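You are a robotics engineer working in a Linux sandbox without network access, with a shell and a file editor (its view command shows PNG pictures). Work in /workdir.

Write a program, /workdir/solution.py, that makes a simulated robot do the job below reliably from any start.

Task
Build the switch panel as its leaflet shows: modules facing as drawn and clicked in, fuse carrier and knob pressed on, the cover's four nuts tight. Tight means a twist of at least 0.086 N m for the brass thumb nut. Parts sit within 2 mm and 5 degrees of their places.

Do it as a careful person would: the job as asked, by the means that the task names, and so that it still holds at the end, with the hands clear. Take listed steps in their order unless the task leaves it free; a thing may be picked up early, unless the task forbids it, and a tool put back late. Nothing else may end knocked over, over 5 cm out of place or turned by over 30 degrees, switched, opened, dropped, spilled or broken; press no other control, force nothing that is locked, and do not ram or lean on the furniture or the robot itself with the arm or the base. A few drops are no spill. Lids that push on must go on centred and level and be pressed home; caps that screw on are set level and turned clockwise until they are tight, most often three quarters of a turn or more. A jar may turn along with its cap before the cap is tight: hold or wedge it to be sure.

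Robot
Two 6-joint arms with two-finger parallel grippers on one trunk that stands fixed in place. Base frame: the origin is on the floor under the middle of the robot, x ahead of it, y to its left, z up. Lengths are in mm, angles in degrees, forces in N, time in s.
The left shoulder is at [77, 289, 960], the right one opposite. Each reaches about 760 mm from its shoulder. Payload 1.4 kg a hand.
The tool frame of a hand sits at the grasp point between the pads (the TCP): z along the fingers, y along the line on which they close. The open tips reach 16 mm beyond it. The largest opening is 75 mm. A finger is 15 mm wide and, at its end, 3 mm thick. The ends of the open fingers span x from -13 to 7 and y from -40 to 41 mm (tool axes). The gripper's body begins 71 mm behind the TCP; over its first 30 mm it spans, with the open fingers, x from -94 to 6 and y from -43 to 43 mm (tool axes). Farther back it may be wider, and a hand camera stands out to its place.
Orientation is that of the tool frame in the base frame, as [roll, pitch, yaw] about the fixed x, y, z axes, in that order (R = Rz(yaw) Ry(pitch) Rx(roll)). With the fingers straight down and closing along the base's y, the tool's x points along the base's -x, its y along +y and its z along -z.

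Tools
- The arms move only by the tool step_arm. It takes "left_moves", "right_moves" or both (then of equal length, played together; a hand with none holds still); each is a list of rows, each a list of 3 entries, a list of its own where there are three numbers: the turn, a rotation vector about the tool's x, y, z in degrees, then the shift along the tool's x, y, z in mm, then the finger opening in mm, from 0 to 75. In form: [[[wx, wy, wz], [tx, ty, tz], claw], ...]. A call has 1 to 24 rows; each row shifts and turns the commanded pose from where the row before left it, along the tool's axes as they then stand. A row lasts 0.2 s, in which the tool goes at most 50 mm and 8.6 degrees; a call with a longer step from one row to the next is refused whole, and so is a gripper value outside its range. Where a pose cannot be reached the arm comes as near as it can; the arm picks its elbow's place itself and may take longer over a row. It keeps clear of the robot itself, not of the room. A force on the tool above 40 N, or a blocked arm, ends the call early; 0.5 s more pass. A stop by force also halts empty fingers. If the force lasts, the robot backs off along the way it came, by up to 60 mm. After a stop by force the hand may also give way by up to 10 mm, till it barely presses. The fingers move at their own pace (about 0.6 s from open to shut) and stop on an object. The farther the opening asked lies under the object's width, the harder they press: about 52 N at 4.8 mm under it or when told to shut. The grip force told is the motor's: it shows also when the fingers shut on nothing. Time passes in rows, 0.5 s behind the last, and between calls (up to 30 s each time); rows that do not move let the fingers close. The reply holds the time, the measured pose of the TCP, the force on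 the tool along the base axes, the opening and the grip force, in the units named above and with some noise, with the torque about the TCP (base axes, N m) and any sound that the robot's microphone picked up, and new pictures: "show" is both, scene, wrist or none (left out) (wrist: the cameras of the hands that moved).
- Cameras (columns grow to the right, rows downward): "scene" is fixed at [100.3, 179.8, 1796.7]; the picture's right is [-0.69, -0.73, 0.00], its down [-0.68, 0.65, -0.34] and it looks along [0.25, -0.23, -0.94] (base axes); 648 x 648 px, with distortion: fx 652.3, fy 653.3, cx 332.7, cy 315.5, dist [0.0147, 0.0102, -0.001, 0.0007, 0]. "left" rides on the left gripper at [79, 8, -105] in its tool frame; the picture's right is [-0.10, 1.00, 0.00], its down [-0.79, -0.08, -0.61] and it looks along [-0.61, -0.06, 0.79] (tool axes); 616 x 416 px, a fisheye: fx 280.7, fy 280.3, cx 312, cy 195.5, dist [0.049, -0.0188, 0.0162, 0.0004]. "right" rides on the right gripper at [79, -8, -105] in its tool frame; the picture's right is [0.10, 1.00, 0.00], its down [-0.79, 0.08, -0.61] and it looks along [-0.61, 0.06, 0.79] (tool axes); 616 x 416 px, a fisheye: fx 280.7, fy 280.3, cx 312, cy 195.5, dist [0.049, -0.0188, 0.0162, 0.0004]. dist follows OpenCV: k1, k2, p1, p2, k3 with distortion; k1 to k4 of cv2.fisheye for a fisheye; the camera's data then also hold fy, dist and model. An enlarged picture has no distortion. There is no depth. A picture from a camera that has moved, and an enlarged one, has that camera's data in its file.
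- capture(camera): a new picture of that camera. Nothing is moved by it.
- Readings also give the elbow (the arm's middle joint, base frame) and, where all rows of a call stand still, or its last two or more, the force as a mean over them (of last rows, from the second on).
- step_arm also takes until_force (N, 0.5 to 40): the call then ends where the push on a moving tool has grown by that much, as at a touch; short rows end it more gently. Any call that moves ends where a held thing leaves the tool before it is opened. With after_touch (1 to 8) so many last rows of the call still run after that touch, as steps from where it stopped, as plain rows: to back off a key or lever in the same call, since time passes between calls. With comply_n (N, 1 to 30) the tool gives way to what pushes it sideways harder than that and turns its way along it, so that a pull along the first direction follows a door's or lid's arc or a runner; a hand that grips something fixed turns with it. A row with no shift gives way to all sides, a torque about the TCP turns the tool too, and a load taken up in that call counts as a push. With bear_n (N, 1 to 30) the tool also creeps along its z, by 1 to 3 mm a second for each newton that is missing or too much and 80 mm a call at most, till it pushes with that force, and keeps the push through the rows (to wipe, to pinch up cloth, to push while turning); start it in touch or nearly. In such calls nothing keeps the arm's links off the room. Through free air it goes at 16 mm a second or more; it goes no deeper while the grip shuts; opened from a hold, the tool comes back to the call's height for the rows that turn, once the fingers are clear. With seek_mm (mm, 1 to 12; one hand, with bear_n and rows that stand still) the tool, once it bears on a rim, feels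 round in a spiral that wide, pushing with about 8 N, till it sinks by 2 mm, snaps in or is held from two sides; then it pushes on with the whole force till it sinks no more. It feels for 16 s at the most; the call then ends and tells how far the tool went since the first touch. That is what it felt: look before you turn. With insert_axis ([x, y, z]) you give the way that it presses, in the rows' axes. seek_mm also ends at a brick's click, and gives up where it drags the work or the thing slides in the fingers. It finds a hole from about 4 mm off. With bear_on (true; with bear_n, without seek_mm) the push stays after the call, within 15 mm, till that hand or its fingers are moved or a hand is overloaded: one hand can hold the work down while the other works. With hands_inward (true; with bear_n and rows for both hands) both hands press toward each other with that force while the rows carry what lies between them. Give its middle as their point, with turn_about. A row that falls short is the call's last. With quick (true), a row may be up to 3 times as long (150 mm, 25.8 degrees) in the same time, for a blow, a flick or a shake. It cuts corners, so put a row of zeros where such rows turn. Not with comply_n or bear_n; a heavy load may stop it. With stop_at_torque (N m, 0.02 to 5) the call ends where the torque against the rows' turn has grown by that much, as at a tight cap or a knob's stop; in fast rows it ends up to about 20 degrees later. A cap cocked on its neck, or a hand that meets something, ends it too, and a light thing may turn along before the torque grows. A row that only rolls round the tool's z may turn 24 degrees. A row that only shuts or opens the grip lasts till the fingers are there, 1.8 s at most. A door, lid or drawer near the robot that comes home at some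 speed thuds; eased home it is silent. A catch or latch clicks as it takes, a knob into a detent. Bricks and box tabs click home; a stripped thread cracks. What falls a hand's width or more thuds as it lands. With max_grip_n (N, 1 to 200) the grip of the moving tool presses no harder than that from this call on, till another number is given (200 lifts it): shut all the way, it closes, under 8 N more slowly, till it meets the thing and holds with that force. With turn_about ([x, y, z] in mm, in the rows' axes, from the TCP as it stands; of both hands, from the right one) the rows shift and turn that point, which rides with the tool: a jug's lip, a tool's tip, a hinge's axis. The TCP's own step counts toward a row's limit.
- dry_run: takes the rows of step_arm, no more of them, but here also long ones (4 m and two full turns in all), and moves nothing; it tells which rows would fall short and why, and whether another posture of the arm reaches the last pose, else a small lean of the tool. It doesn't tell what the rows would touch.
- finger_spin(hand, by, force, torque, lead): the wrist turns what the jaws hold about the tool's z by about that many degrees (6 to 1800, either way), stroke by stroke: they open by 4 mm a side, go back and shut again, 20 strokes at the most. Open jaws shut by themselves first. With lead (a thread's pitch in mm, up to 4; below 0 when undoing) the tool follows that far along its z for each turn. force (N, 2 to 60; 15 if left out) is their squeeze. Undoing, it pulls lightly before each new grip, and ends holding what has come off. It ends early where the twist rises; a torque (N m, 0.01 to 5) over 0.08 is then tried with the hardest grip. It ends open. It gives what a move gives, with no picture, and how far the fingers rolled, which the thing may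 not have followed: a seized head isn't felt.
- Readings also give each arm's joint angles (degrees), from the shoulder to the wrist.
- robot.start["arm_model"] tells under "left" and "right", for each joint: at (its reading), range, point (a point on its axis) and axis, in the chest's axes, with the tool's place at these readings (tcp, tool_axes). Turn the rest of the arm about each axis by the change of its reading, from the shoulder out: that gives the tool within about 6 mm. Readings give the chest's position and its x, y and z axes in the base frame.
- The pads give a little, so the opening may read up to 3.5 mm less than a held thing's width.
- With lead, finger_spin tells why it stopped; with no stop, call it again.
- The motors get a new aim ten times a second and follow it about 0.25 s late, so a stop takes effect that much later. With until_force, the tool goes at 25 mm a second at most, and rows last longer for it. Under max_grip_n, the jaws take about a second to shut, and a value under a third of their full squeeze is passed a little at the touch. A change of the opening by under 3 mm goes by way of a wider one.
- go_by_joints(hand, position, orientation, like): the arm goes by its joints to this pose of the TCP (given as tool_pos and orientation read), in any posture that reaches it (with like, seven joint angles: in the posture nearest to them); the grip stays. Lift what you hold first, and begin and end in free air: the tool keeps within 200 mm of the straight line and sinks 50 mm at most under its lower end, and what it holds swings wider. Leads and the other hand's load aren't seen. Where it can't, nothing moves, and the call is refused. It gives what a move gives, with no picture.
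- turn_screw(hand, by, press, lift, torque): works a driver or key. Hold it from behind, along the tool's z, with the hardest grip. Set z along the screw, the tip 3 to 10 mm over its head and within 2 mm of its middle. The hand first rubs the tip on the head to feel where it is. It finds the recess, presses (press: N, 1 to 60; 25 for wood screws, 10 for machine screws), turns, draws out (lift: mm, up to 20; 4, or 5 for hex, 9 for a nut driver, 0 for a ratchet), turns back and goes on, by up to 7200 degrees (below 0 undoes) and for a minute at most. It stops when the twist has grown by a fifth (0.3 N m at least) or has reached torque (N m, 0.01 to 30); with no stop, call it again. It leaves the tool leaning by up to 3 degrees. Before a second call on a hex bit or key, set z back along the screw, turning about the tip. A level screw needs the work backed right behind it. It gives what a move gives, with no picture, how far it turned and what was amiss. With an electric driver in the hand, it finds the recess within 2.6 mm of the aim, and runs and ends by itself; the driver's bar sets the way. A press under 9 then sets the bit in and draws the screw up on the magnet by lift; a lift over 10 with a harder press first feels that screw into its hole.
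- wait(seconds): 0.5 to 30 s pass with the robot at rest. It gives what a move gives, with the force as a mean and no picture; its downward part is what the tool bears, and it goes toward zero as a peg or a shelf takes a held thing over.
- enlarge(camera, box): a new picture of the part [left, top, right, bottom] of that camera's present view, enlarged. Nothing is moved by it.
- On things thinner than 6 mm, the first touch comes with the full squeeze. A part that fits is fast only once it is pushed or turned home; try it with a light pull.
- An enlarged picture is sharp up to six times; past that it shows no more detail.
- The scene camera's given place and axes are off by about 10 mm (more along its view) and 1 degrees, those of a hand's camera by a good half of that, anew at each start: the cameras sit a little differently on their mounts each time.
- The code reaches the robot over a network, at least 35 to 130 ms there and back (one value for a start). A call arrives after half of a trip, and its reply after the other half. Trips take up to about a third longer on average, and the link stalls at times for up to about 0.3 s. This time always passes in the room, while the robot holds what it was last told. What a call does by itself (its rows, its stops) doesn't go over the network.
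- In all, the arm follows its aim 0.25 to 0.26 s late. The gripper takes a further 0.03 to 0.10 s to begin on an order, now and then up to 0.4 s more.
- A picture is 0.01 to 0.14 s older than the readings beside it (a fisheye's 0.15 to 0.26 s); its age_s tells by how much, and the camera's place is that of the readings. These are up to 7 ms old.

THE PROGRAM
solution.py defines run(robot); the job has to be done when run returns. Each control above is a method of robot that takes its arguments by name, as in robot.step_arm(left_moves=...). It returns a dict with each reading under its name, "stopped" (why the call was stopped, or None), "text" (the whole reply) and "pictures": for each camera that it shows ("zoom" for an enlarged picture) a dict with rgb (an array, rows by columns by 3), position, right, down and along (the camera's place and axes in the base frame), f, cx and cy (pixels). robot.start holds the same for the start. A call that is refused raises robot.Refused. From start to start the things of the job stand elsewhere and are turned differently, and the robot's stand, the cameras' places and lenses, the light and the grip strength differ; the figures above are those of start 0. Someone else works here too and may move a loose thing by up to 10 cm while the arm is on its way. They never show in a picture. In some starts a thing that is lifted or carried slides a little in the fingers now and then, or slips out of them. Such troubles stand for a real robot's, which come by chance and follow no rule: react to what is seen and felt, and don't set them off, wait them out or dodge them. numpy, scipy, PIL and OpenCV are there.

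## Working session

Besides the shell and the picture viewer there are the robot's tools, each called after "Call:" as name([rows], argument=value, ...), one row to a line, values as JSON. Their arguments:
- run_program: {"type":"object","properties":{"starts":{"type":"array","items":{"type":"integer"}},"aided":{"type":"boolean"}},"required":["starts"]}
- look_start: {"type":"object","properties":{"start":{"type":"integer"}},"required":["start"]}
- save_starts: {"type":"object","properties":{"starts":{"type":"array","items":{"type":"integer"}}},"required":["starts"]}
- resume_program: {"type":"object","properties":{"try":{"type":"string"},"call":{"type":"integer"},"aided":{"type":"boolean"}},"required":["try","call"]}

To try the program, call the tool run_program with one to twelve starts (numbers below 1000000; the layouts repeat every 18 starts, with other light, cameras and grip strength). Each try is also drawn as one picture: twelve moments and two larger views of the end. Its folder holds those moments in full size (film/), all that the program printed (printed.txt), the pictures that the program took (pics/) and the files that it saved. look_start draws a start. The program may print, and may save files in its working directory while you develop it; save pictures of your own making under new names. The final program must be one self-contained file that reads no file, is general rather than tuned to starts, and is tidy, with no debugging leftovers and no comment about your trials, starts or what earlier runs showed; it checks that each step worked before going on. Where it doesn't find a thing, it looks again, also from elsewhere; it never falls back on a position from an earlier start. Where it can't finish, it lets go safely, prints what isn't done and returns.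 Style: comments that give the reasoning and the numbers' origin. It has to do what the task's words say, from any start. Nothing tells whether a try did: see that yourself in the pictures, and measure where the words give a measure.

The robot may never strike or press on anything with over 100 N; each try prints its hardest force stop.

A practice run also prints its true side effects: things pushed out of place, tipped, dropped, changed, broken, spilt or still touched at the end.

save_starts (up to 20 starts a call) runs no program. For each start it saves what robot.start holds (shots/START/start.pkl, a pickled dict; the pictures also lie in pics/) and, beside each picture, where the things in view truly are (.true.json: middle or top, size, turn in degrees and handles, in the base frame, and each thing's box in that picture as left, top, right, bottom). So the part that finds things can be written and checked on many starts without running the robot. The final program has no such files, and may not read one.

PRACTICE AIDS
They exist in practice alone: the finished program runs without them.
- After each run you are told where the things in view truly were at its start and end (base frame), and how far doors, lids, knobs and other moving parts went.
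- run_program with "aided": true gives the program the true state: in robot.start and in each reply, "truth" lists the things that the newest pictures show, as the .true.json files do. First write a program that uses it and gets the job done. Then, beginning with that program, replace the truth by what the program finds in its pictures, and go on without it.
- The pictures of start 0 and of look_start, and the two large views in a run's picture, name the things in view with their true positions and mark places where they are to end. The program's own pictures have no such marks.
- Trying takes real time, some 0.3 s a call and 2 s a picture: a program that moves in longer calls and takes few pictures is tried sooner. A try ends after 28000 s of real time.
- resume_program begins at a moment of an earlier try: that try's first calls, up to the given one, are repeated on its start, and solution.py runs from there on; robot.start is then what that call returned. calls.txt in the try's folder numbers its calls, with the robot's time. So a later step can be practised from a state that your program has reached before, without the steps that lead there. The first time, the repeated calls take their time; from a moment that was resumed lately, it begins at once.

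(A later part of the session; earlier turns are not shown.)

View /workdir/dev/v/sheet0.png

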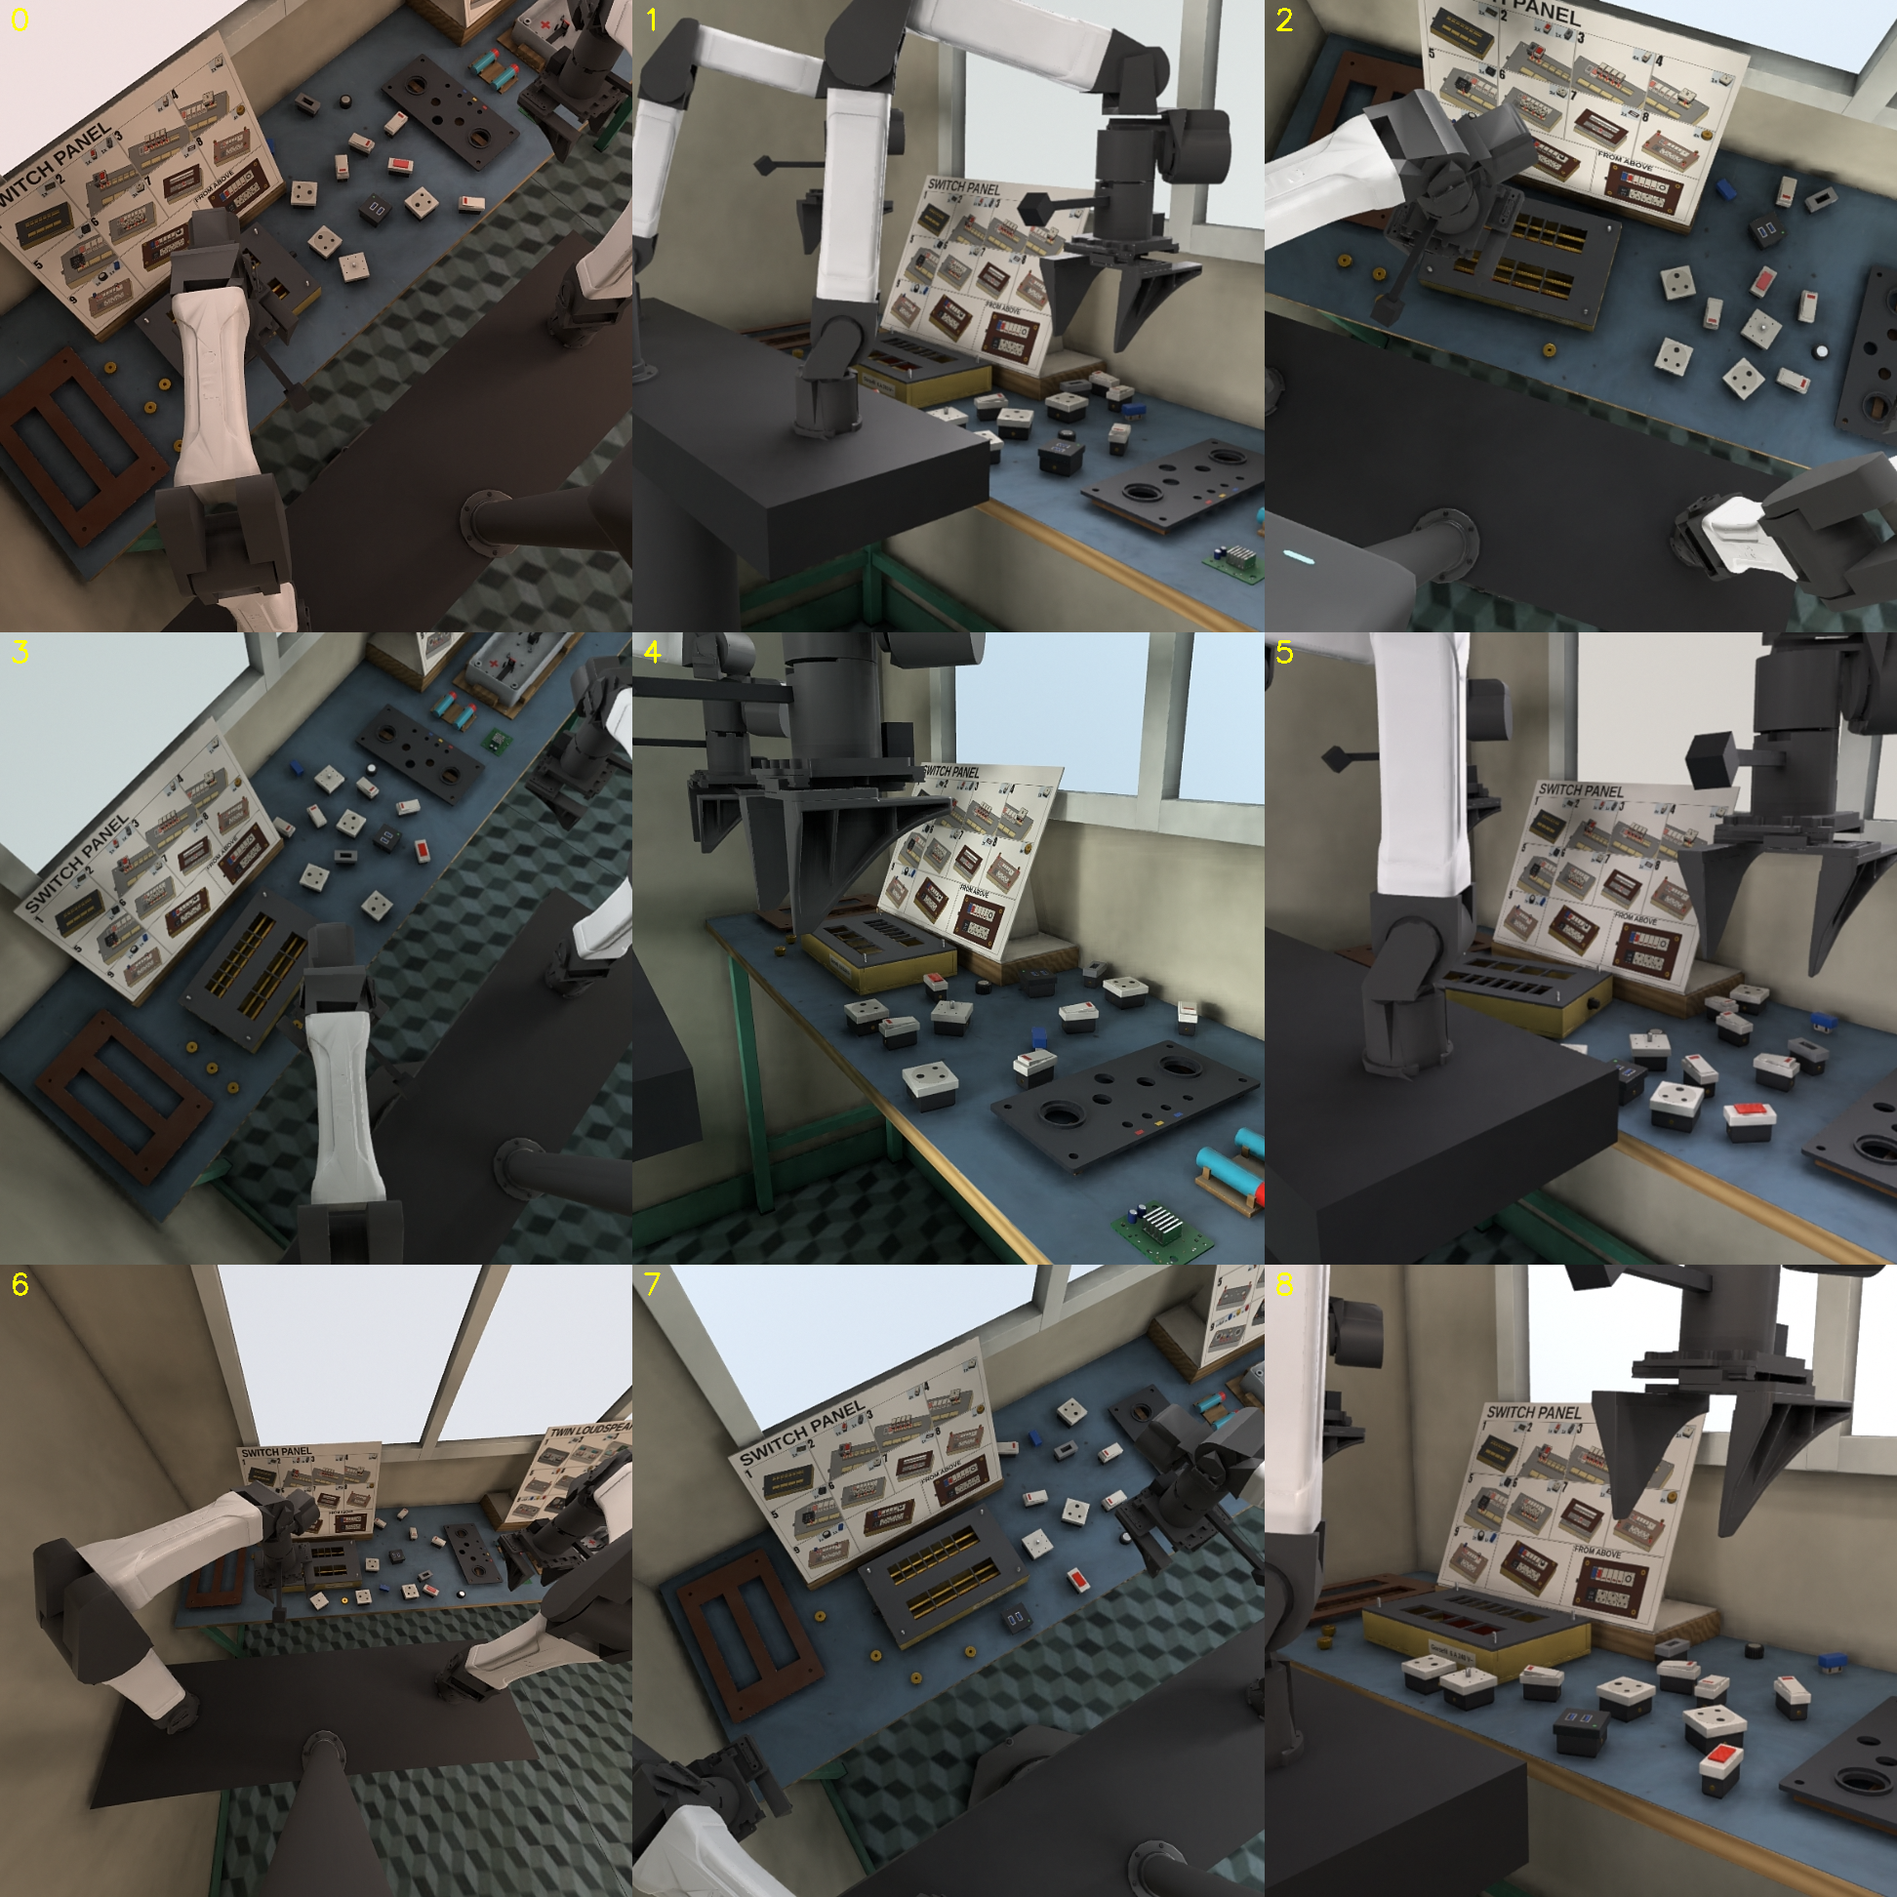

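View /workdir/dev/v/sheet1.png

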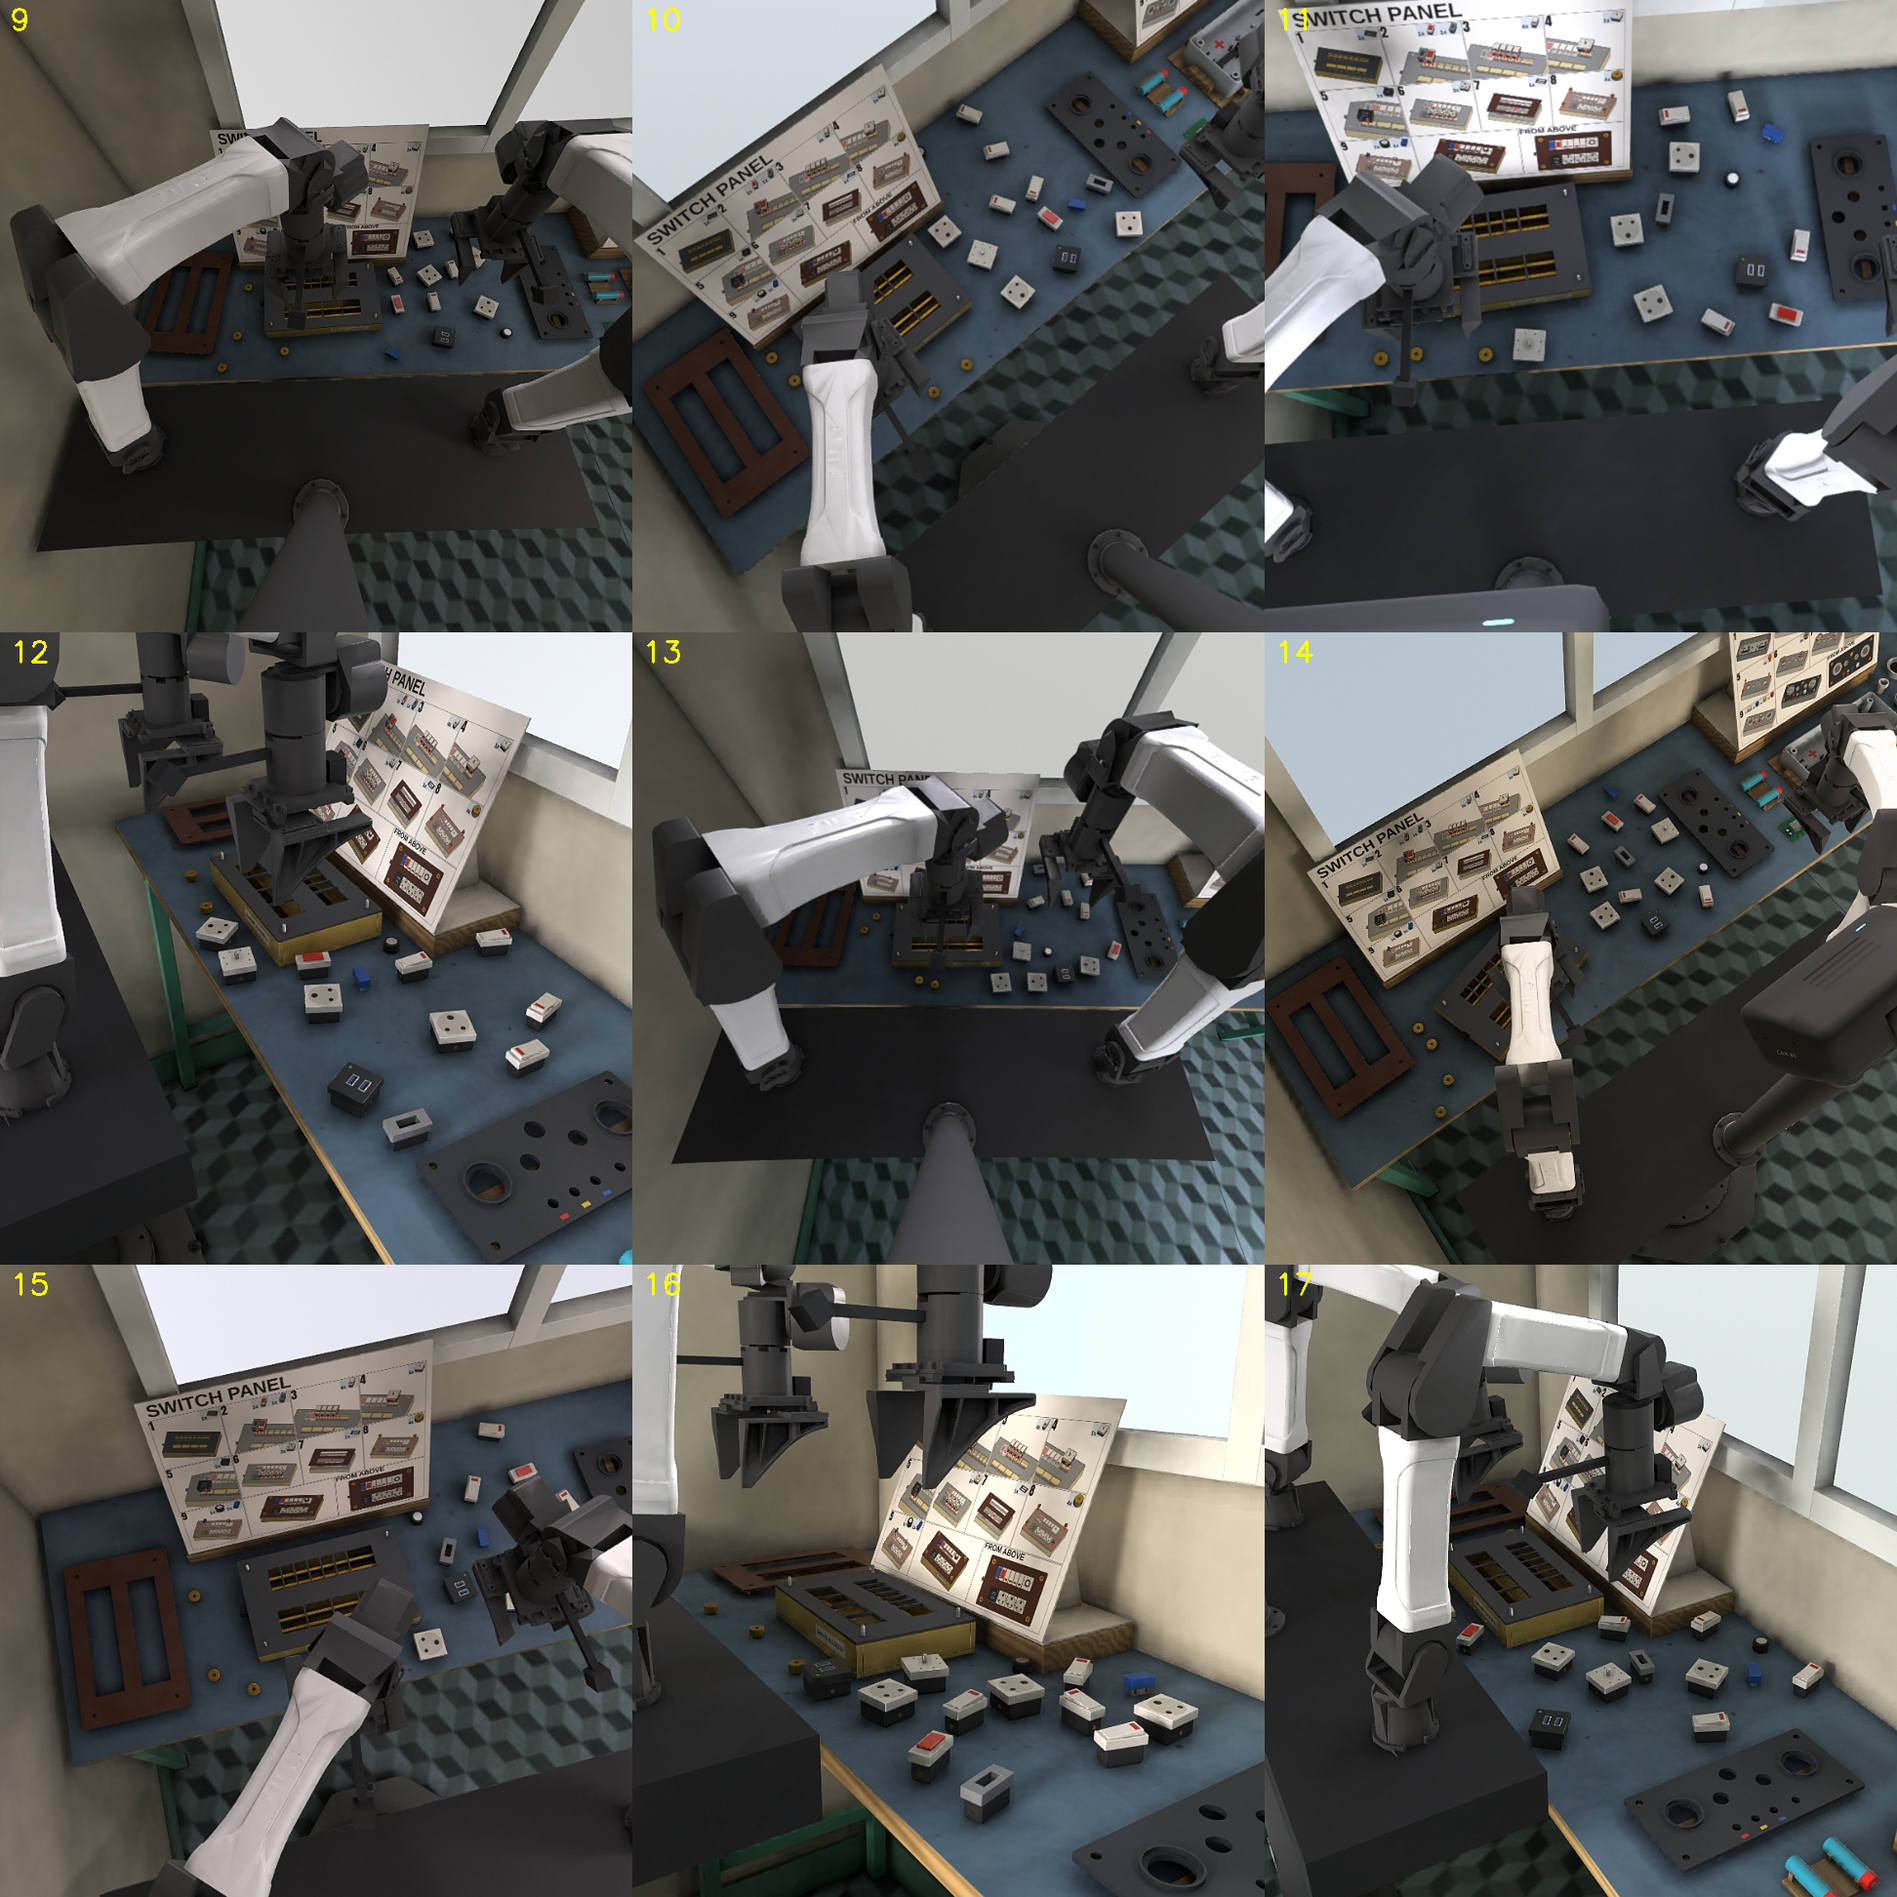

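```bash
cd /workdir; cat > dev/tab.py <<'E'
import json
for s in range(18):
    th={}
    for c in ['scene','left','right']:
        for t in json.load(open(f'shots/{s}/pics/000_{c}.true.json'))['things']:
            th[(t['name'],tuple(t['centre']))]=t
    print(s, '; '.join(f"{t['name'].split()[-2][:5] }{t['name'].split()[-1][:2]} {int(t['centre'][0])},{int(t['centre'][1])},{int(t['yaw'])}" for t in th.values()))
E
python3 dev/tab.py
cat > solution.py <<'E'
import numpy as np
from PIL import Image
def run(robot):
    r=robot.enlarge(camera='scene',box=[130,70,450,310])
    print(r['text'])
    p=r['pictures']['zoom']; print(p['rgb'].shape,{k:v for k,v in p.items() if k!='rgb'})
    for b in ([135,120,245,230],[215,110,325,220],[290,100,400,210],[340,80,450,190],[150,195,260,305],[240,185,350,295],[335,175,445,285]):
        r=robot.enlarge(camera='scene',box=b)
    r=robot.enlarge(camera='left',box=[200,100,400,300])
    p=r['pictures']['zoom']; print(p['rgb'].shape,{k:v for k,v in p.items() if k!='rgb'})
    print(r['text'])
E
```

```text
0 panelba 477,38,89; coverpl 479,373,0; fuseba 690,-334,104; lampmo 471,-365,126; rockesw 544,-285,-129; rockesw 555,-346,-73; rockesw 327,-401,132; rockesw 542,-425,5; dimmemo 385,-161,-120; usbmo 440,-268,-83; sockemo 391,-337,-3; sockemo 455,-157,-85; sockemo 552,-196,133; fuseca 672,-219,-129; dimmekn 651,-399,45; thumbnu 359,255,-101
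1 panelba 431,89,-91; coverpl 434,424,1; fuseba 582,-168,-105; lampmo 306,-23,155; rockesw 475,-343,-60; rockesw 426,-146,64; rockesw 638,-177,-180; rockesw 608,-234,-82; dimmemo 336,-155,82; usbmo 371,-337,-72; sockemo 312,-252,72; sockemo 409,-215,-52; sockemo 515,-212,-87; fuseca 587,-277,-109; dimmekn 443,-279,177; thumbnu 275,40,-34
2 panelba 370,56,-88; coverpl 481,348,3; fuseba 599,-365,44; lampmo 442,-312,75; rockesw 372,-252,-85; rockesw 311,-391,-7; rockesw 595,-310,-89; rockesw 426,-385,96; dimmemo 370,-327,-18; usbmo 525,-298,-134; sockemo 290,-215,-95; sockemo 291,-321,-120; sockemo 401,-190,-60; fuseca 574,-220,-35; dimmekn 369,-424,85; thumbnu 246,-36,-44
3 panelba 504,4,-85; coverpl 545,320,0; fuseba 517,-285,-54; lampmo 405,-389,49; rockesw 486,-451,142; rockesw 657,-259,-85; rockesw 579,-436,-97; rockesw 620,-320,69; dimmemo 653,-403,-96; usbmo 478,-370,-176; sockemo 405,-239,-3; sockemo 554,-350,-173; sockemo 538,-211,-75; fuseca 728,-386,74; dimmekn 603,-484,171; thumbnu 382,35,80
4 panelba 529,35,-92; coverpl 582,362,2; fuseba 761,-255,-64; lampmo 533,-167,169; rockesw 498,-436,-86; rockesw 743,-438,-50; rockesw 419,-274,-95; rockesw 628,-363,68; dimmemo 496,-272,44; usbmo 668,-233,72; sockemo 406,-208,-2; sockemo 386,-404,81; sockemo 744,-332,-102; fuseca 553,-376,-36; dimmekn 604,-186,-137; thumbnu 487,230,160
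5 panelba 401,-19,109; coverpl 476,309,-1; fuseba 508,-430,-20; lampmo 324,-460,49; rockesw 371,-371,153; rockesw 443,-424,5; rockesw 568,-273,-15; rockesw 519,-324,167; dimmemo 387,-289,44; usbmo 304,-315,7; sockemo 296,-240,-143; sockemo 302,-392,-69; sockemo 638,-276,102; fuseca 637,-391,-10; dimmekn 447,-253,0; thumbnu 343,174,-47
6 panelba 474,-18,-90; coverpl 495,320,0; fuseba 406,-378,22; lampmo 350,-380,143; rockesw 647,-271,139; rockesw 542,-467,141; rockesw 687,-371,44; rockesw 588,-386,-98; dimmemo 341,-16,-60; usbmo 493,-302,-173; sockemo 344,-158,2; sockemo 351,-312,-86; sockemo 463,-208,80; fuseca 374,-235,157; dimmekn 335,-483,-176; thumbnu 342,-99,-163
7 panelba 530,24,-91; coverpl 621,373,-1; fuseba 633,-330,177; lampmo 392,-192,-89; rockesw 492,-348,-179; rockesw 698,-231,-30; rockesw 576,-218,163; rockesw 582,-404,180; dimmemo 493,-167,90; usbmo 390,-55,177; sockemo 426,-413,55; sockemo 510,-268,-139; sockemo 701,-392,99; fuseca 691,-296,-97; dimmekn 419,-328,58; thumbnu 383,48,48
8 panelba 532,40,-92; coverpl 558,365,1; fuseba 640,-210,88; lampmo 407,-419,-82; rockesw 458,-162,-153; rockesw 595,-390,140; rockesw 554,-320,-81; rockesw 575,-263,15; dimmemo 398,-109,-96; usbmo 391,-278,-155; sockemo 400,-39,178; sockemo 476,-369,153; sockemo 485,-257,-3; fuseca 748,-369,64; dimmekn 741,-268,-108; thumbnu 510,217,140
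9 panelba 383,-6,-87; coverpl 403,315,-5; fuseba 548,-478,-81; lampmo 364,-196,-82; rockesw 367,-284,95; rockesw 457,-347,101; rockesw 568,-387,120; rockesw 442,-200,-68; dimmemo 490,-413,-43; usbmo 277,-293,-107; sockemo 441,-286,-59; sockemo 348,-406,-122; sockemo 553,-289,10; fuseca 243,-171,144; dimmekn 287,-446,-9; thumbnu 259,76,-16
10 panelba 488,42,-90; coverpl 522,356,-2; fuseba 431,-430,-62; lampmo 438,-314,-81; rockesw 516,-266,120; rockesw 501,-332,-148; rockesw 607,-329,156; rockesw 700,-339,117; dimmemo 464,-175,-58; usbmo 361,-286,-52; sockemo 369,-177,100; sockemo 338,-416,52; sockemo 543,-150,91; fuseca 428,-374,128; dimmekn 705,-219,-145; thumbnu 328,49,145
11 panelba 427,40,-86; coverpl 462,369,-4; fuseba 476,-229,-105; lampmo 299,-389,-22; rockesw 295,-288,-35; rockesw 628,-259,-176; rockesw 403,-425,-105; rockesw 637,-360,-81; dimmemo 283,-12,-98; usbmo 369,-349,-11; sockemo 330,-197,-163; sockemo 447,-169,93; sockemo 558,-267,173; fuseca 591,-411,-33; dimmekn 522,-340,72; thumbnu 385,244,-173
12 panelba 470,37,-90; coverpl 524,373,-4; fuseba 381,-432,83; lampmo 422,-140,73; rockesw 628,-359,-73; rockesw 670,-214,71; rockesw 538,-209,83; rockesw 556,-411,-90; dimmemo 332,-92,-12; usbmo 361,-360,29; sockemo 398,-216,66; sockemo 334,-9,40; sockemo 509,-334,-20; fuseca 468,-191,-14; dimmekn 548,-139,-42; thumbnu 360,188,119
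13 panelba 379,17,-89; coverpl 432,364,-2; fuseba 603,-264,-173; lampmo 339,-420,-118; rockesw 570,-394,-83; rockesw 500,-324,-86; rockesw 485,-234,-157; rockesw 458,-367,-101; dimmemo 333,-181,-100; usbmo 275,-282,-87; sockemo 251,-210,-3; sockemo 295,-347,-10; sockemo 249,-122,-85; fuseca 396,-181,-121; dimmekn 340,-253,-159; thumbnu 247,39,-12
14 panelba 446,143,-74; coverpl 560,463,1; fuseba 538,-211,94; lampmo 623,-242,100; rockesw 365,-289,-118; rockesw 617,-325,99; rockesw 621,-149,100; rockesw 459,-164,154; dimmemo 537,-318,-96; usbmo 381,-168,-93; sockemo 453,-95,-1; sockemo 437,-250,-170; sockemo 534,-126,-102; fuseca 688,-287,96; dimmekn 424,-334,38; thumbnu 318,386,-53
15 panelba 520,37,-90; coverpl 536,369,-1; fuseba 540,-187,62; lampmo 649,-360,-173; rockesw 744,-335,-23; rockesw 642,-264,63; rockesw 407,-344,-106; rockesw 575,-415,108; dimmemo 386,6,163; usbmo 474,-187,-83; sockemo 433,-276,-16; sockemo 457,-405,175; sockemo 393,-109,178; fuseca 551,-254,82; dimmekn 619,-158,94; thumbnu 434,242,6
16 panelba 433,7,-92; coverpl 480,323,0; fuseba 313,-422,-74; lampmo 307,-347,-62; rockesw 481,-358,179; rockesw 382,-294,102; rockesw 464,-426,73; rockesw 537,-295,121; dimmemo 402,-188,-107; usbmo 303,-140,175; sockemo 330,-229,11; sockemo 543,-412,4; sockemo 450,-290,-97; fuseca 594,-333,-104; dimmekn 524,-213,-59; thumbnu 296,-72,121
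17 panelba 370,87,-90; coverpl 393,407,1; fuseba 424,-208,-10; lampmo 244,-24,127; rockesw 603,-348,106; rockesw 428,-363,64; rockesw 442,-103,46; rockesw 565,-166,-76; dimmemo 365,-217,-84; usbmo 251,-264,49; sockemo 227,66,-7; sockemo 323,-134,29; sockemo 487,-275,31; fuseca 553,-295,147; dimmekn 615,-237,-2; thumbnu 259,216,5
```

Call:
run_program(starts=[15])

```text
start 15: the program ran to its end; ended at 1 s after 9 calls; force stops 0; side effects: none; picture: runs/003_start15/film.png
truly, at the start (base frame, mm): yellow switch panel base middle [520.0, 37.0, 770.0], turned -90.0 degrees; brown cover plate middle [536.0, 369.0, 754.0], turned -1.0 degrees; grey fuse base middle [540.0, -187.0, 755.0], turned 62.0 degrees; red pilot lamp module middle [649.0, -360.0, 756.0], turned -173.0 degrees; rocker switch middle [744.0, -335.0, 758.0], turned -23.0 degrees; rocker switch middle [642.0, -264.0, 758.0], turned 63.0 degrees; rocker switch middle [407.0, -344.0, 758.0], turned -106.0 degrees; rocker switch middle [575.0, -415.0, 758.0], turned 108.0 degrees; dimmer module middle [386.0, 6.0, 760.0], turned 163.0 degrees; black usb module middle [474.0, -187.0, 755.0], turned -83.0 degrees; three-pin socket module middle [433.0, -276.0, 755.0], turned -16.0 degrees; three-pin socket module middle [457.0, -405.0, 755.0], turned 175.0 degrees; three-pin socket module middle [393.0, -109.0, 755.0], turned 178.0 degrees; blue fuse carrier middle [551.0, -254.0, 751.0], turned 82.0 degrees; black dimmer knob middle [619.0, -158.0, 747.0], turned 94.0 degrees; brass thumb nut middle [434.0, 242.0, 747.0], turned 6.0 degrees
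truly, at the end (base frame, mm): yellow switch panel base middle [520.0, 37.0, 770.0], turned -90.0 degrees; brown cover plate middle [536.0, 369.0, 754.0], turned -1.0 degrees; grey fuse base middle [540.0, -187.0, 755.0], turned 62.0 degrees; red pilot lamp module middle [649.0, -360.0, 756.0], turned -173.0 degrees; rocker switch middle [744.0, -335.0, 758.0], turned -23.0 degrees; rocker switch middle [642.0, -264.0, 758.0], turned 63.0 degrees; rocker switch middle [407.0, -344.0, 758.0], turned -106.0 degrees; rocker switch middle [575.0, -415.0, 758.0], turned 108.0 degrees; dimmer module middle [386.0, 6.0, 760.0], turned 163.0 degrees; black usb module middle [474.0, -187.0, 755.0], turned -83.0 degrees; three-pin socket module middle [433.0, -276.0, 755.0], turned -16.0 degrees; three-pin socket module middle [457.0, -405.0, 755.0], turned 175.0 degrees; three-pin socket module middle [393.0, -109.0, 755.0], turned 178.0 degrees; blue fuse carrier middle [551.0, -254.0, 751.0], turned 82.0 degrees; black dimmer knob middle [619.0, -158.0, 747.0], turned 94.0 degrees; brass thumb nut middle [434.0, 242.0, 747.0], turned 6.0 degrees
2.03 times; it has an f, cx and cy of its own
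(648, 648, 3) {'position': array([ 190.8,  118.8, 1832.3]), 'right': array([-0.2622, -0.965 ,  0.    ]), 'down': array([-0.9129,  0.248 , -0.3243]), 'along': array([ 0.313 , -0.085 , -0.9459]), 'f': 1411.2, 'cx': 410.4, 'cy': 577.1, 'age_s': 0.037}
(616, 616, 3) {'position': array([ 182.8,   77.6, 1119.9]), 'right': array([ 0.1098,  0.9938, -0.0117]), 'down': array([ 0.7863, -0.0796,  0.6126]), 'along': array([ 0.608 , -0.0765, -0.7903]), 'f': 791.0, 'cx': 347.4, 'cy': 292.8, 'age_s': 0.196}
2.82 times; it has an f, cx and cy of its own
```

```bash
cd /workdir; ls runs/003_start15 runs/003_start15/*; cat runs/003_start15/calls.txt
```

```text
runs/003_start15/calls.txt
runs/003_start15/film.png
runs/003_start15/printed.txt
runs/003_start15/solution.py

runs/003_start15:
calls.txt
film
film.png
pics
printed.txt
solution.py

runs/003_start15/film:
00_0s.png
01_0s.png
02_0s.png
03_0s.png
04_0s.png
05_0s.png
06_1s.png
07_1s.png
08_1s.png
09_1s.png
10_1s.png
11_1s.png

runs/003_start15/pics:
000_left.json
000_left.png
000_right.json
000_right.png
000_scene.json
000_scene.png
001_zoom.json
001_zoom.png
002_zoom.json
002_zoom.png
003_zoom.json
003_zoom.png
004_zoom.json
004_zoom.png
005_zoom.json
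005_zoom.png
006_zoom.json
006_zoom.png
007_zoom.json
007_zoom.png
008_zoom.json
008_zoom.png
009_zoom.json
009_zoom.png
1 0.1 s enlarge
2 0.1 s enlarge
3 0.2 s enlarge
4 0.3 s enlarge
5 0.3 s enlarge
6 0.4 s enlarge
7 0.5 s enlarge
8 0.5 s enlarge
9 0.6 s enlarge
```

View /workdir/runs/003_start15/film.png

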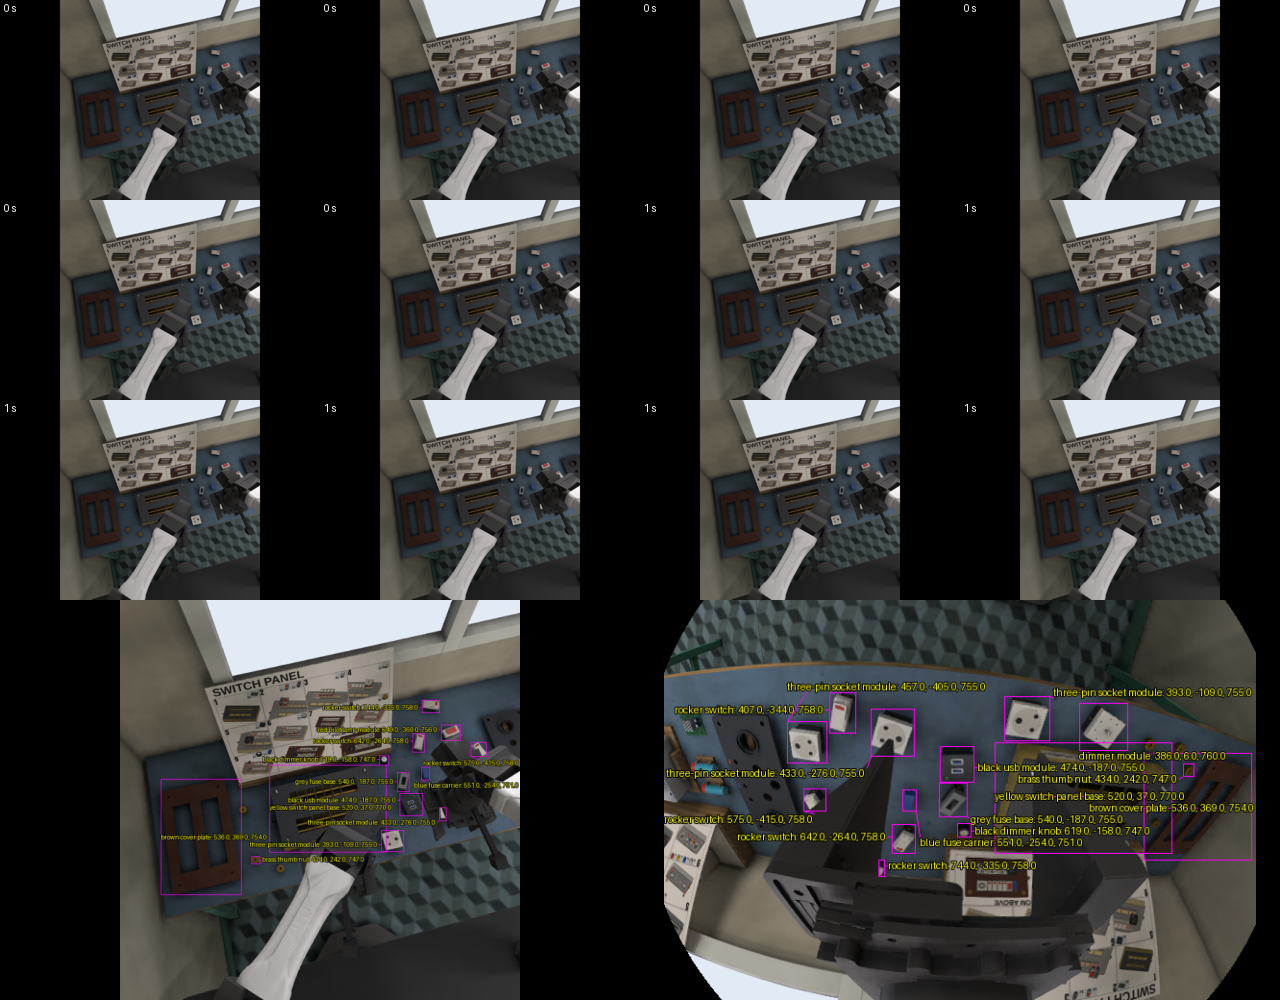

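```bash
cd /workdir; cat > dev/mont.py <<'E'
import sys, numpy as np
from PIL import Image
# usage: mont.py out cols scale files...
out,cols,sc=sys.argv[1],int(sys.argv[2]),float(sys.argv[3]); fs=sys.argv[4:]
ims=[Image.open(f).convert('RGB') for f in fs]
ims=[i.resize((int(i.width*sc),int(i.height*sc)),Image.LANCZOS) for i in ims]
w=max(i.width for i in ims);h=max(i.height for i in ims)
M=Image.new('RGB',(w*cols,h*((len(ims)+cols-1)//cols)))
for k,i in enumerate(ims): M.paste(i,(w*(k%cols),h*(k//cols)))
M.save(out)
E
P=runs/003_start15/pics; python3 dev/mont.py dev/v/a.png 3 1 $P/002_zoom.png $P/003_zoom.png $P/004_zoom.png $P/005_zoom.png $P/006_zoom.png $P/008_zoom.png
```

```text
(no output)
```

View /workdir/dev/v/a.png

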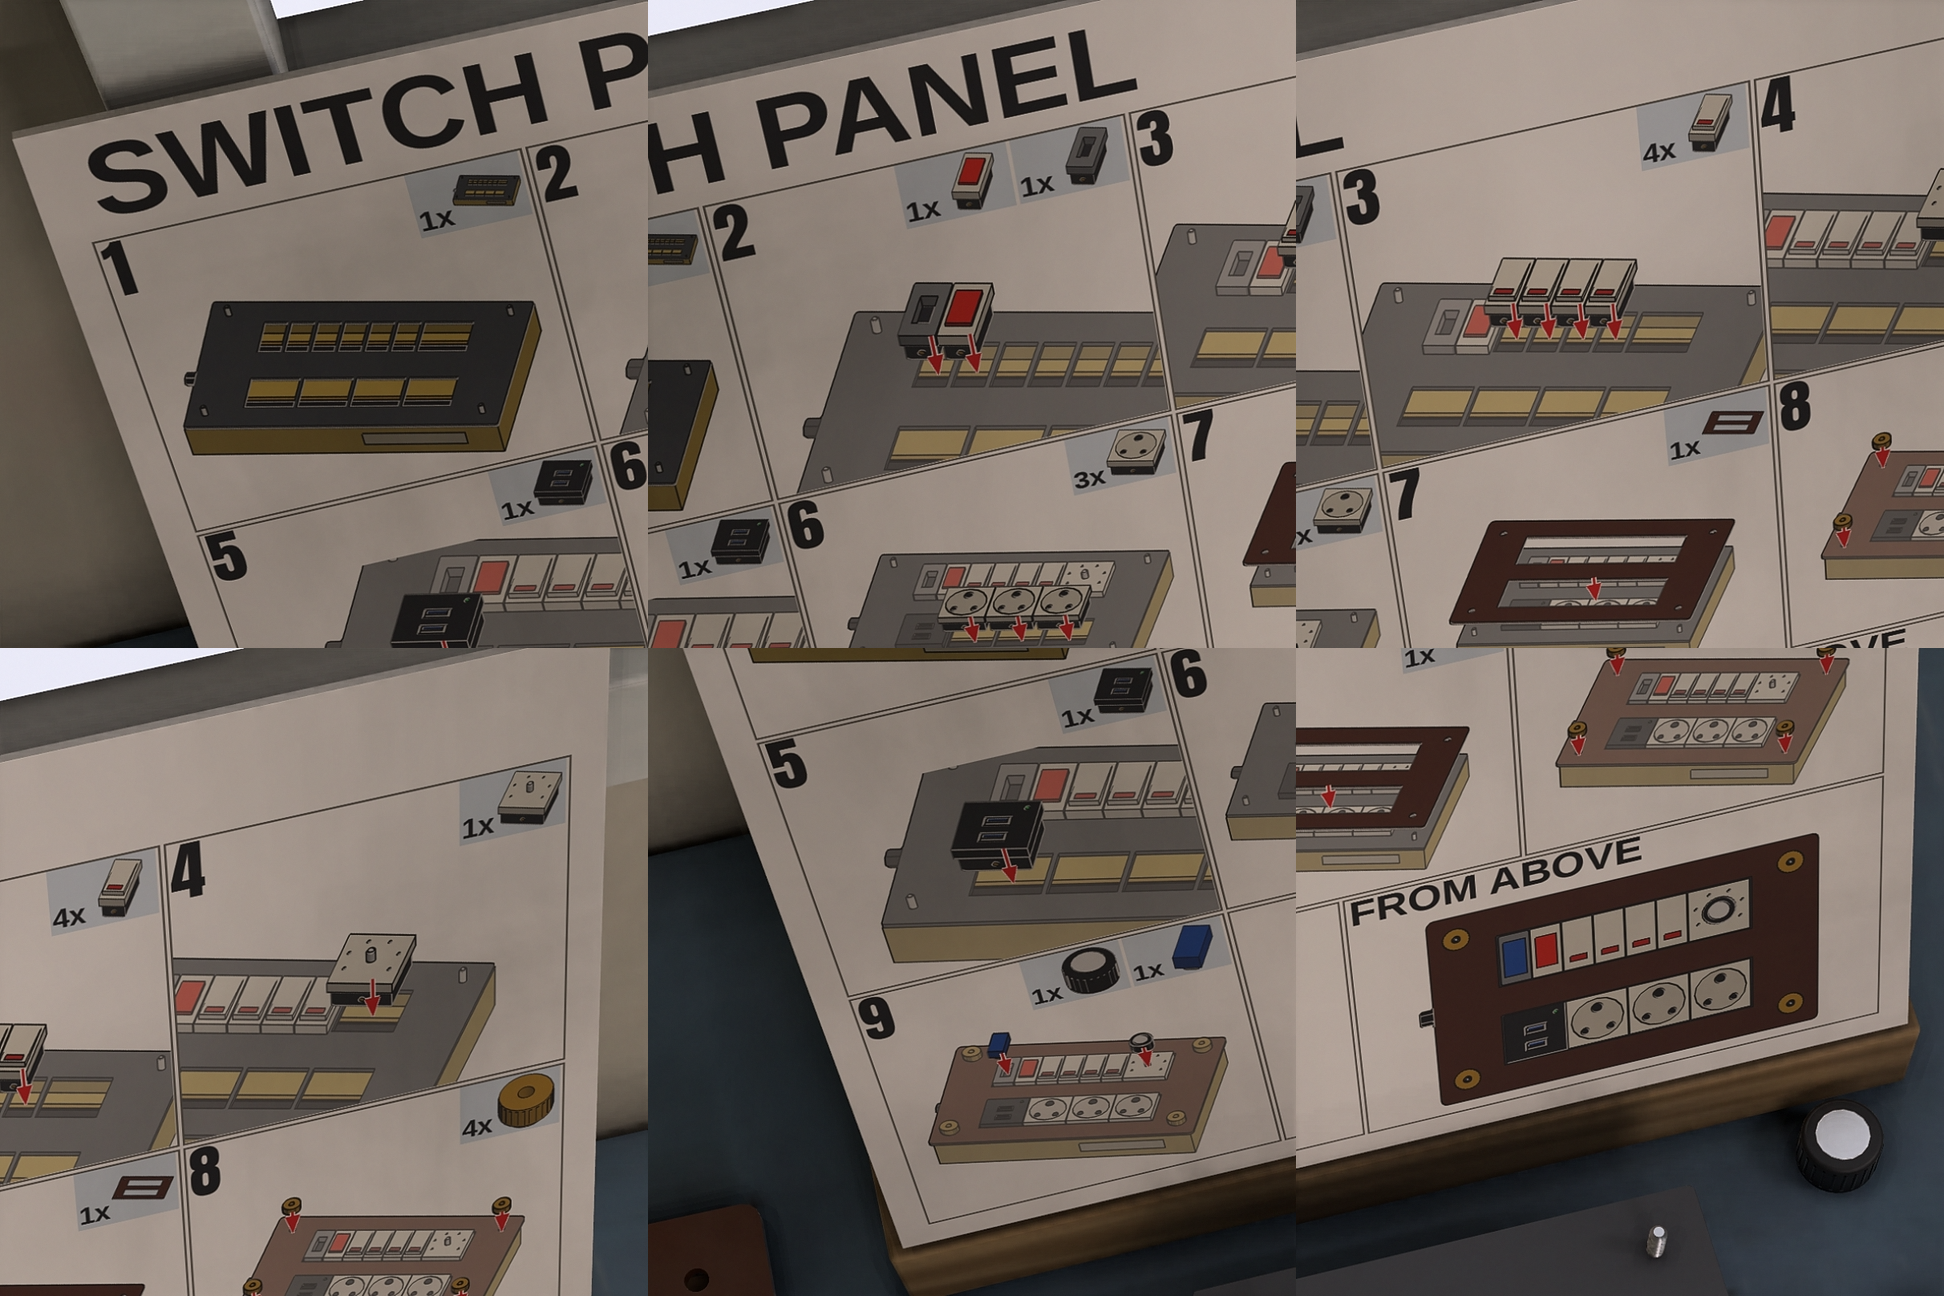

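```bash
cd /workdir
cat > dev/kin.py <<'E'
import numpy as np, pickle
from scipy.spatial.transform import Rotation as Rot
def fk_model(m,q):
    R=np.eye(3);t=np.zeros(3)
    for i in range(7):
        a=np.array(m['axis'][i]);
        if np.linalg.norm(a)<.5: continue
        a=a/np.linalg.norm(a);p=np.array(m['point'][i])
        Ri=Rot.from_rotvec(a*np.radians(q[i]-m['at'][i])).as_matrix()
        t=R@(p-Ri@p)+t;R=R@Ri
    return R@np.array(m['tool_axes']).T, R@np.array(m['tcp'])+t
if __name__=='__main__':
  np.set_printoptions(precision=3,suppress=True)
  for s in [0,7,13]:
    d=pickle.load(open(f'shots/{s}/start.pkl','rb'))
    for h in ['left','right']:
        m=d['arm_model'][h]
        q0=[0,0,0,90,90,90,0]
        R=np.eye(3);t=np.zeros(3)
        print(s,h)
        for i in range(7):
            a=np.array(m['axis'][i]);
            if np.linalg.norm(a)<.5: continue
            a=a/np.linalg.norm(a);p=np.array(m['point'][i])
            print('  ',i,R@p+t,R@a)
            Ri=Rot.from_rotvec(a*np.radians(q0[i]-m['at'][i])).as_matrix()
            t=R@(p-Ri@p)+t;R=R@Ri
        print(*fk_model(m,q0))
E
python3 dev/kin.py | head -44
```

```text
0 left
   0 [ 60.  300.  -40.9] [ 0.  0. -1.]
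   1 [ 79.998 299.96   -0.   ] [0. 1. 0.]
   3 [ 80.002 299.981 263.949] [ 0.  1. -0.]
   4 [325.05  299.988 323.962] [ 0.  1. -0.]
   5 [364.552 299.986 250.02 ] [ 1. -0.  0.]
   6 [325.018 300.032 214.662] [-0. -0.  1.]
[[-1.  0.  0.]
 [ 0.  1.  0.]
 [-0.  0. -1.]] [280.974 300.051  83.709]
0 right
   0 [  60.  -300.   -40.9] [0. 0. 1.]
   1 [  80.038 -299.986    0.   ] [-0.  1.  0.]
   3 [  80.012 -300.016  264.001] [-0.  1.  0.]
   4 [ 324.98  -299.972  324.013] [-0.  1.  0.]
   5 [ 364.531 -300.009  250.024] [-1.  0.  0.]
   6 [ 325.039 -300.019  214.704] [-0.  0. -1.]
[[-1.  0. -0.]
 [ 0.  1.  0.]
 [ 0.  0. -1.]] [ 281.059 -299.955   83.71 ]
7 left
   0 [ 60.  300.  -40.9] [ 0.  0. -1.]
   1 [ 80.012 299.925   0.   ] [-0.  1.  0.]
   3 [ 79.993 300.022 264.018] [-0.  1.  0.]
   4 [325.003 300.01  323.947] [-0.  1.  0.]
   5 [364.486 300.045 249.939] [ 1. -0. -0.]
   6 [324.989 299.972 214.645] [0. 0. 1.]
[[-1.  0. -0.]
 [-0.  1. -0.]
 [ 0. -0. -1.]] [280.993 299.982  83.703]
7 right
   0 [  60.  -300.   -40.9] [0. 0. 1.]
   1 [  80.026 -299.998    0.   ] [-0.  1.  0.]
   3 [  80.007 -299.93   264.017] [-0.  1. -0.]
   4 [ 324.972 -299.977  323.95 ] [-0.  1. -0.]
   5 [ 364.468 -300.043  250.039] [-1. -0.  0.]
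   6 [ 324.943 -300.01   214.649] [-0.  0. -1.]
[[-1. -0. -0.]
 [-0.  1.  0.]
 [ 0.  0. -1.]] [ 280.959 -300.023   83.708]
13 left
   0 [ 60.  300.  -40.9] [ 0.  0. -1.]
   1 [ 79.965 299.989   0.   ] [-0.  1.  0.]
   3 [ 79.937 299.974 264.023] [-0.  1.  0.]
```

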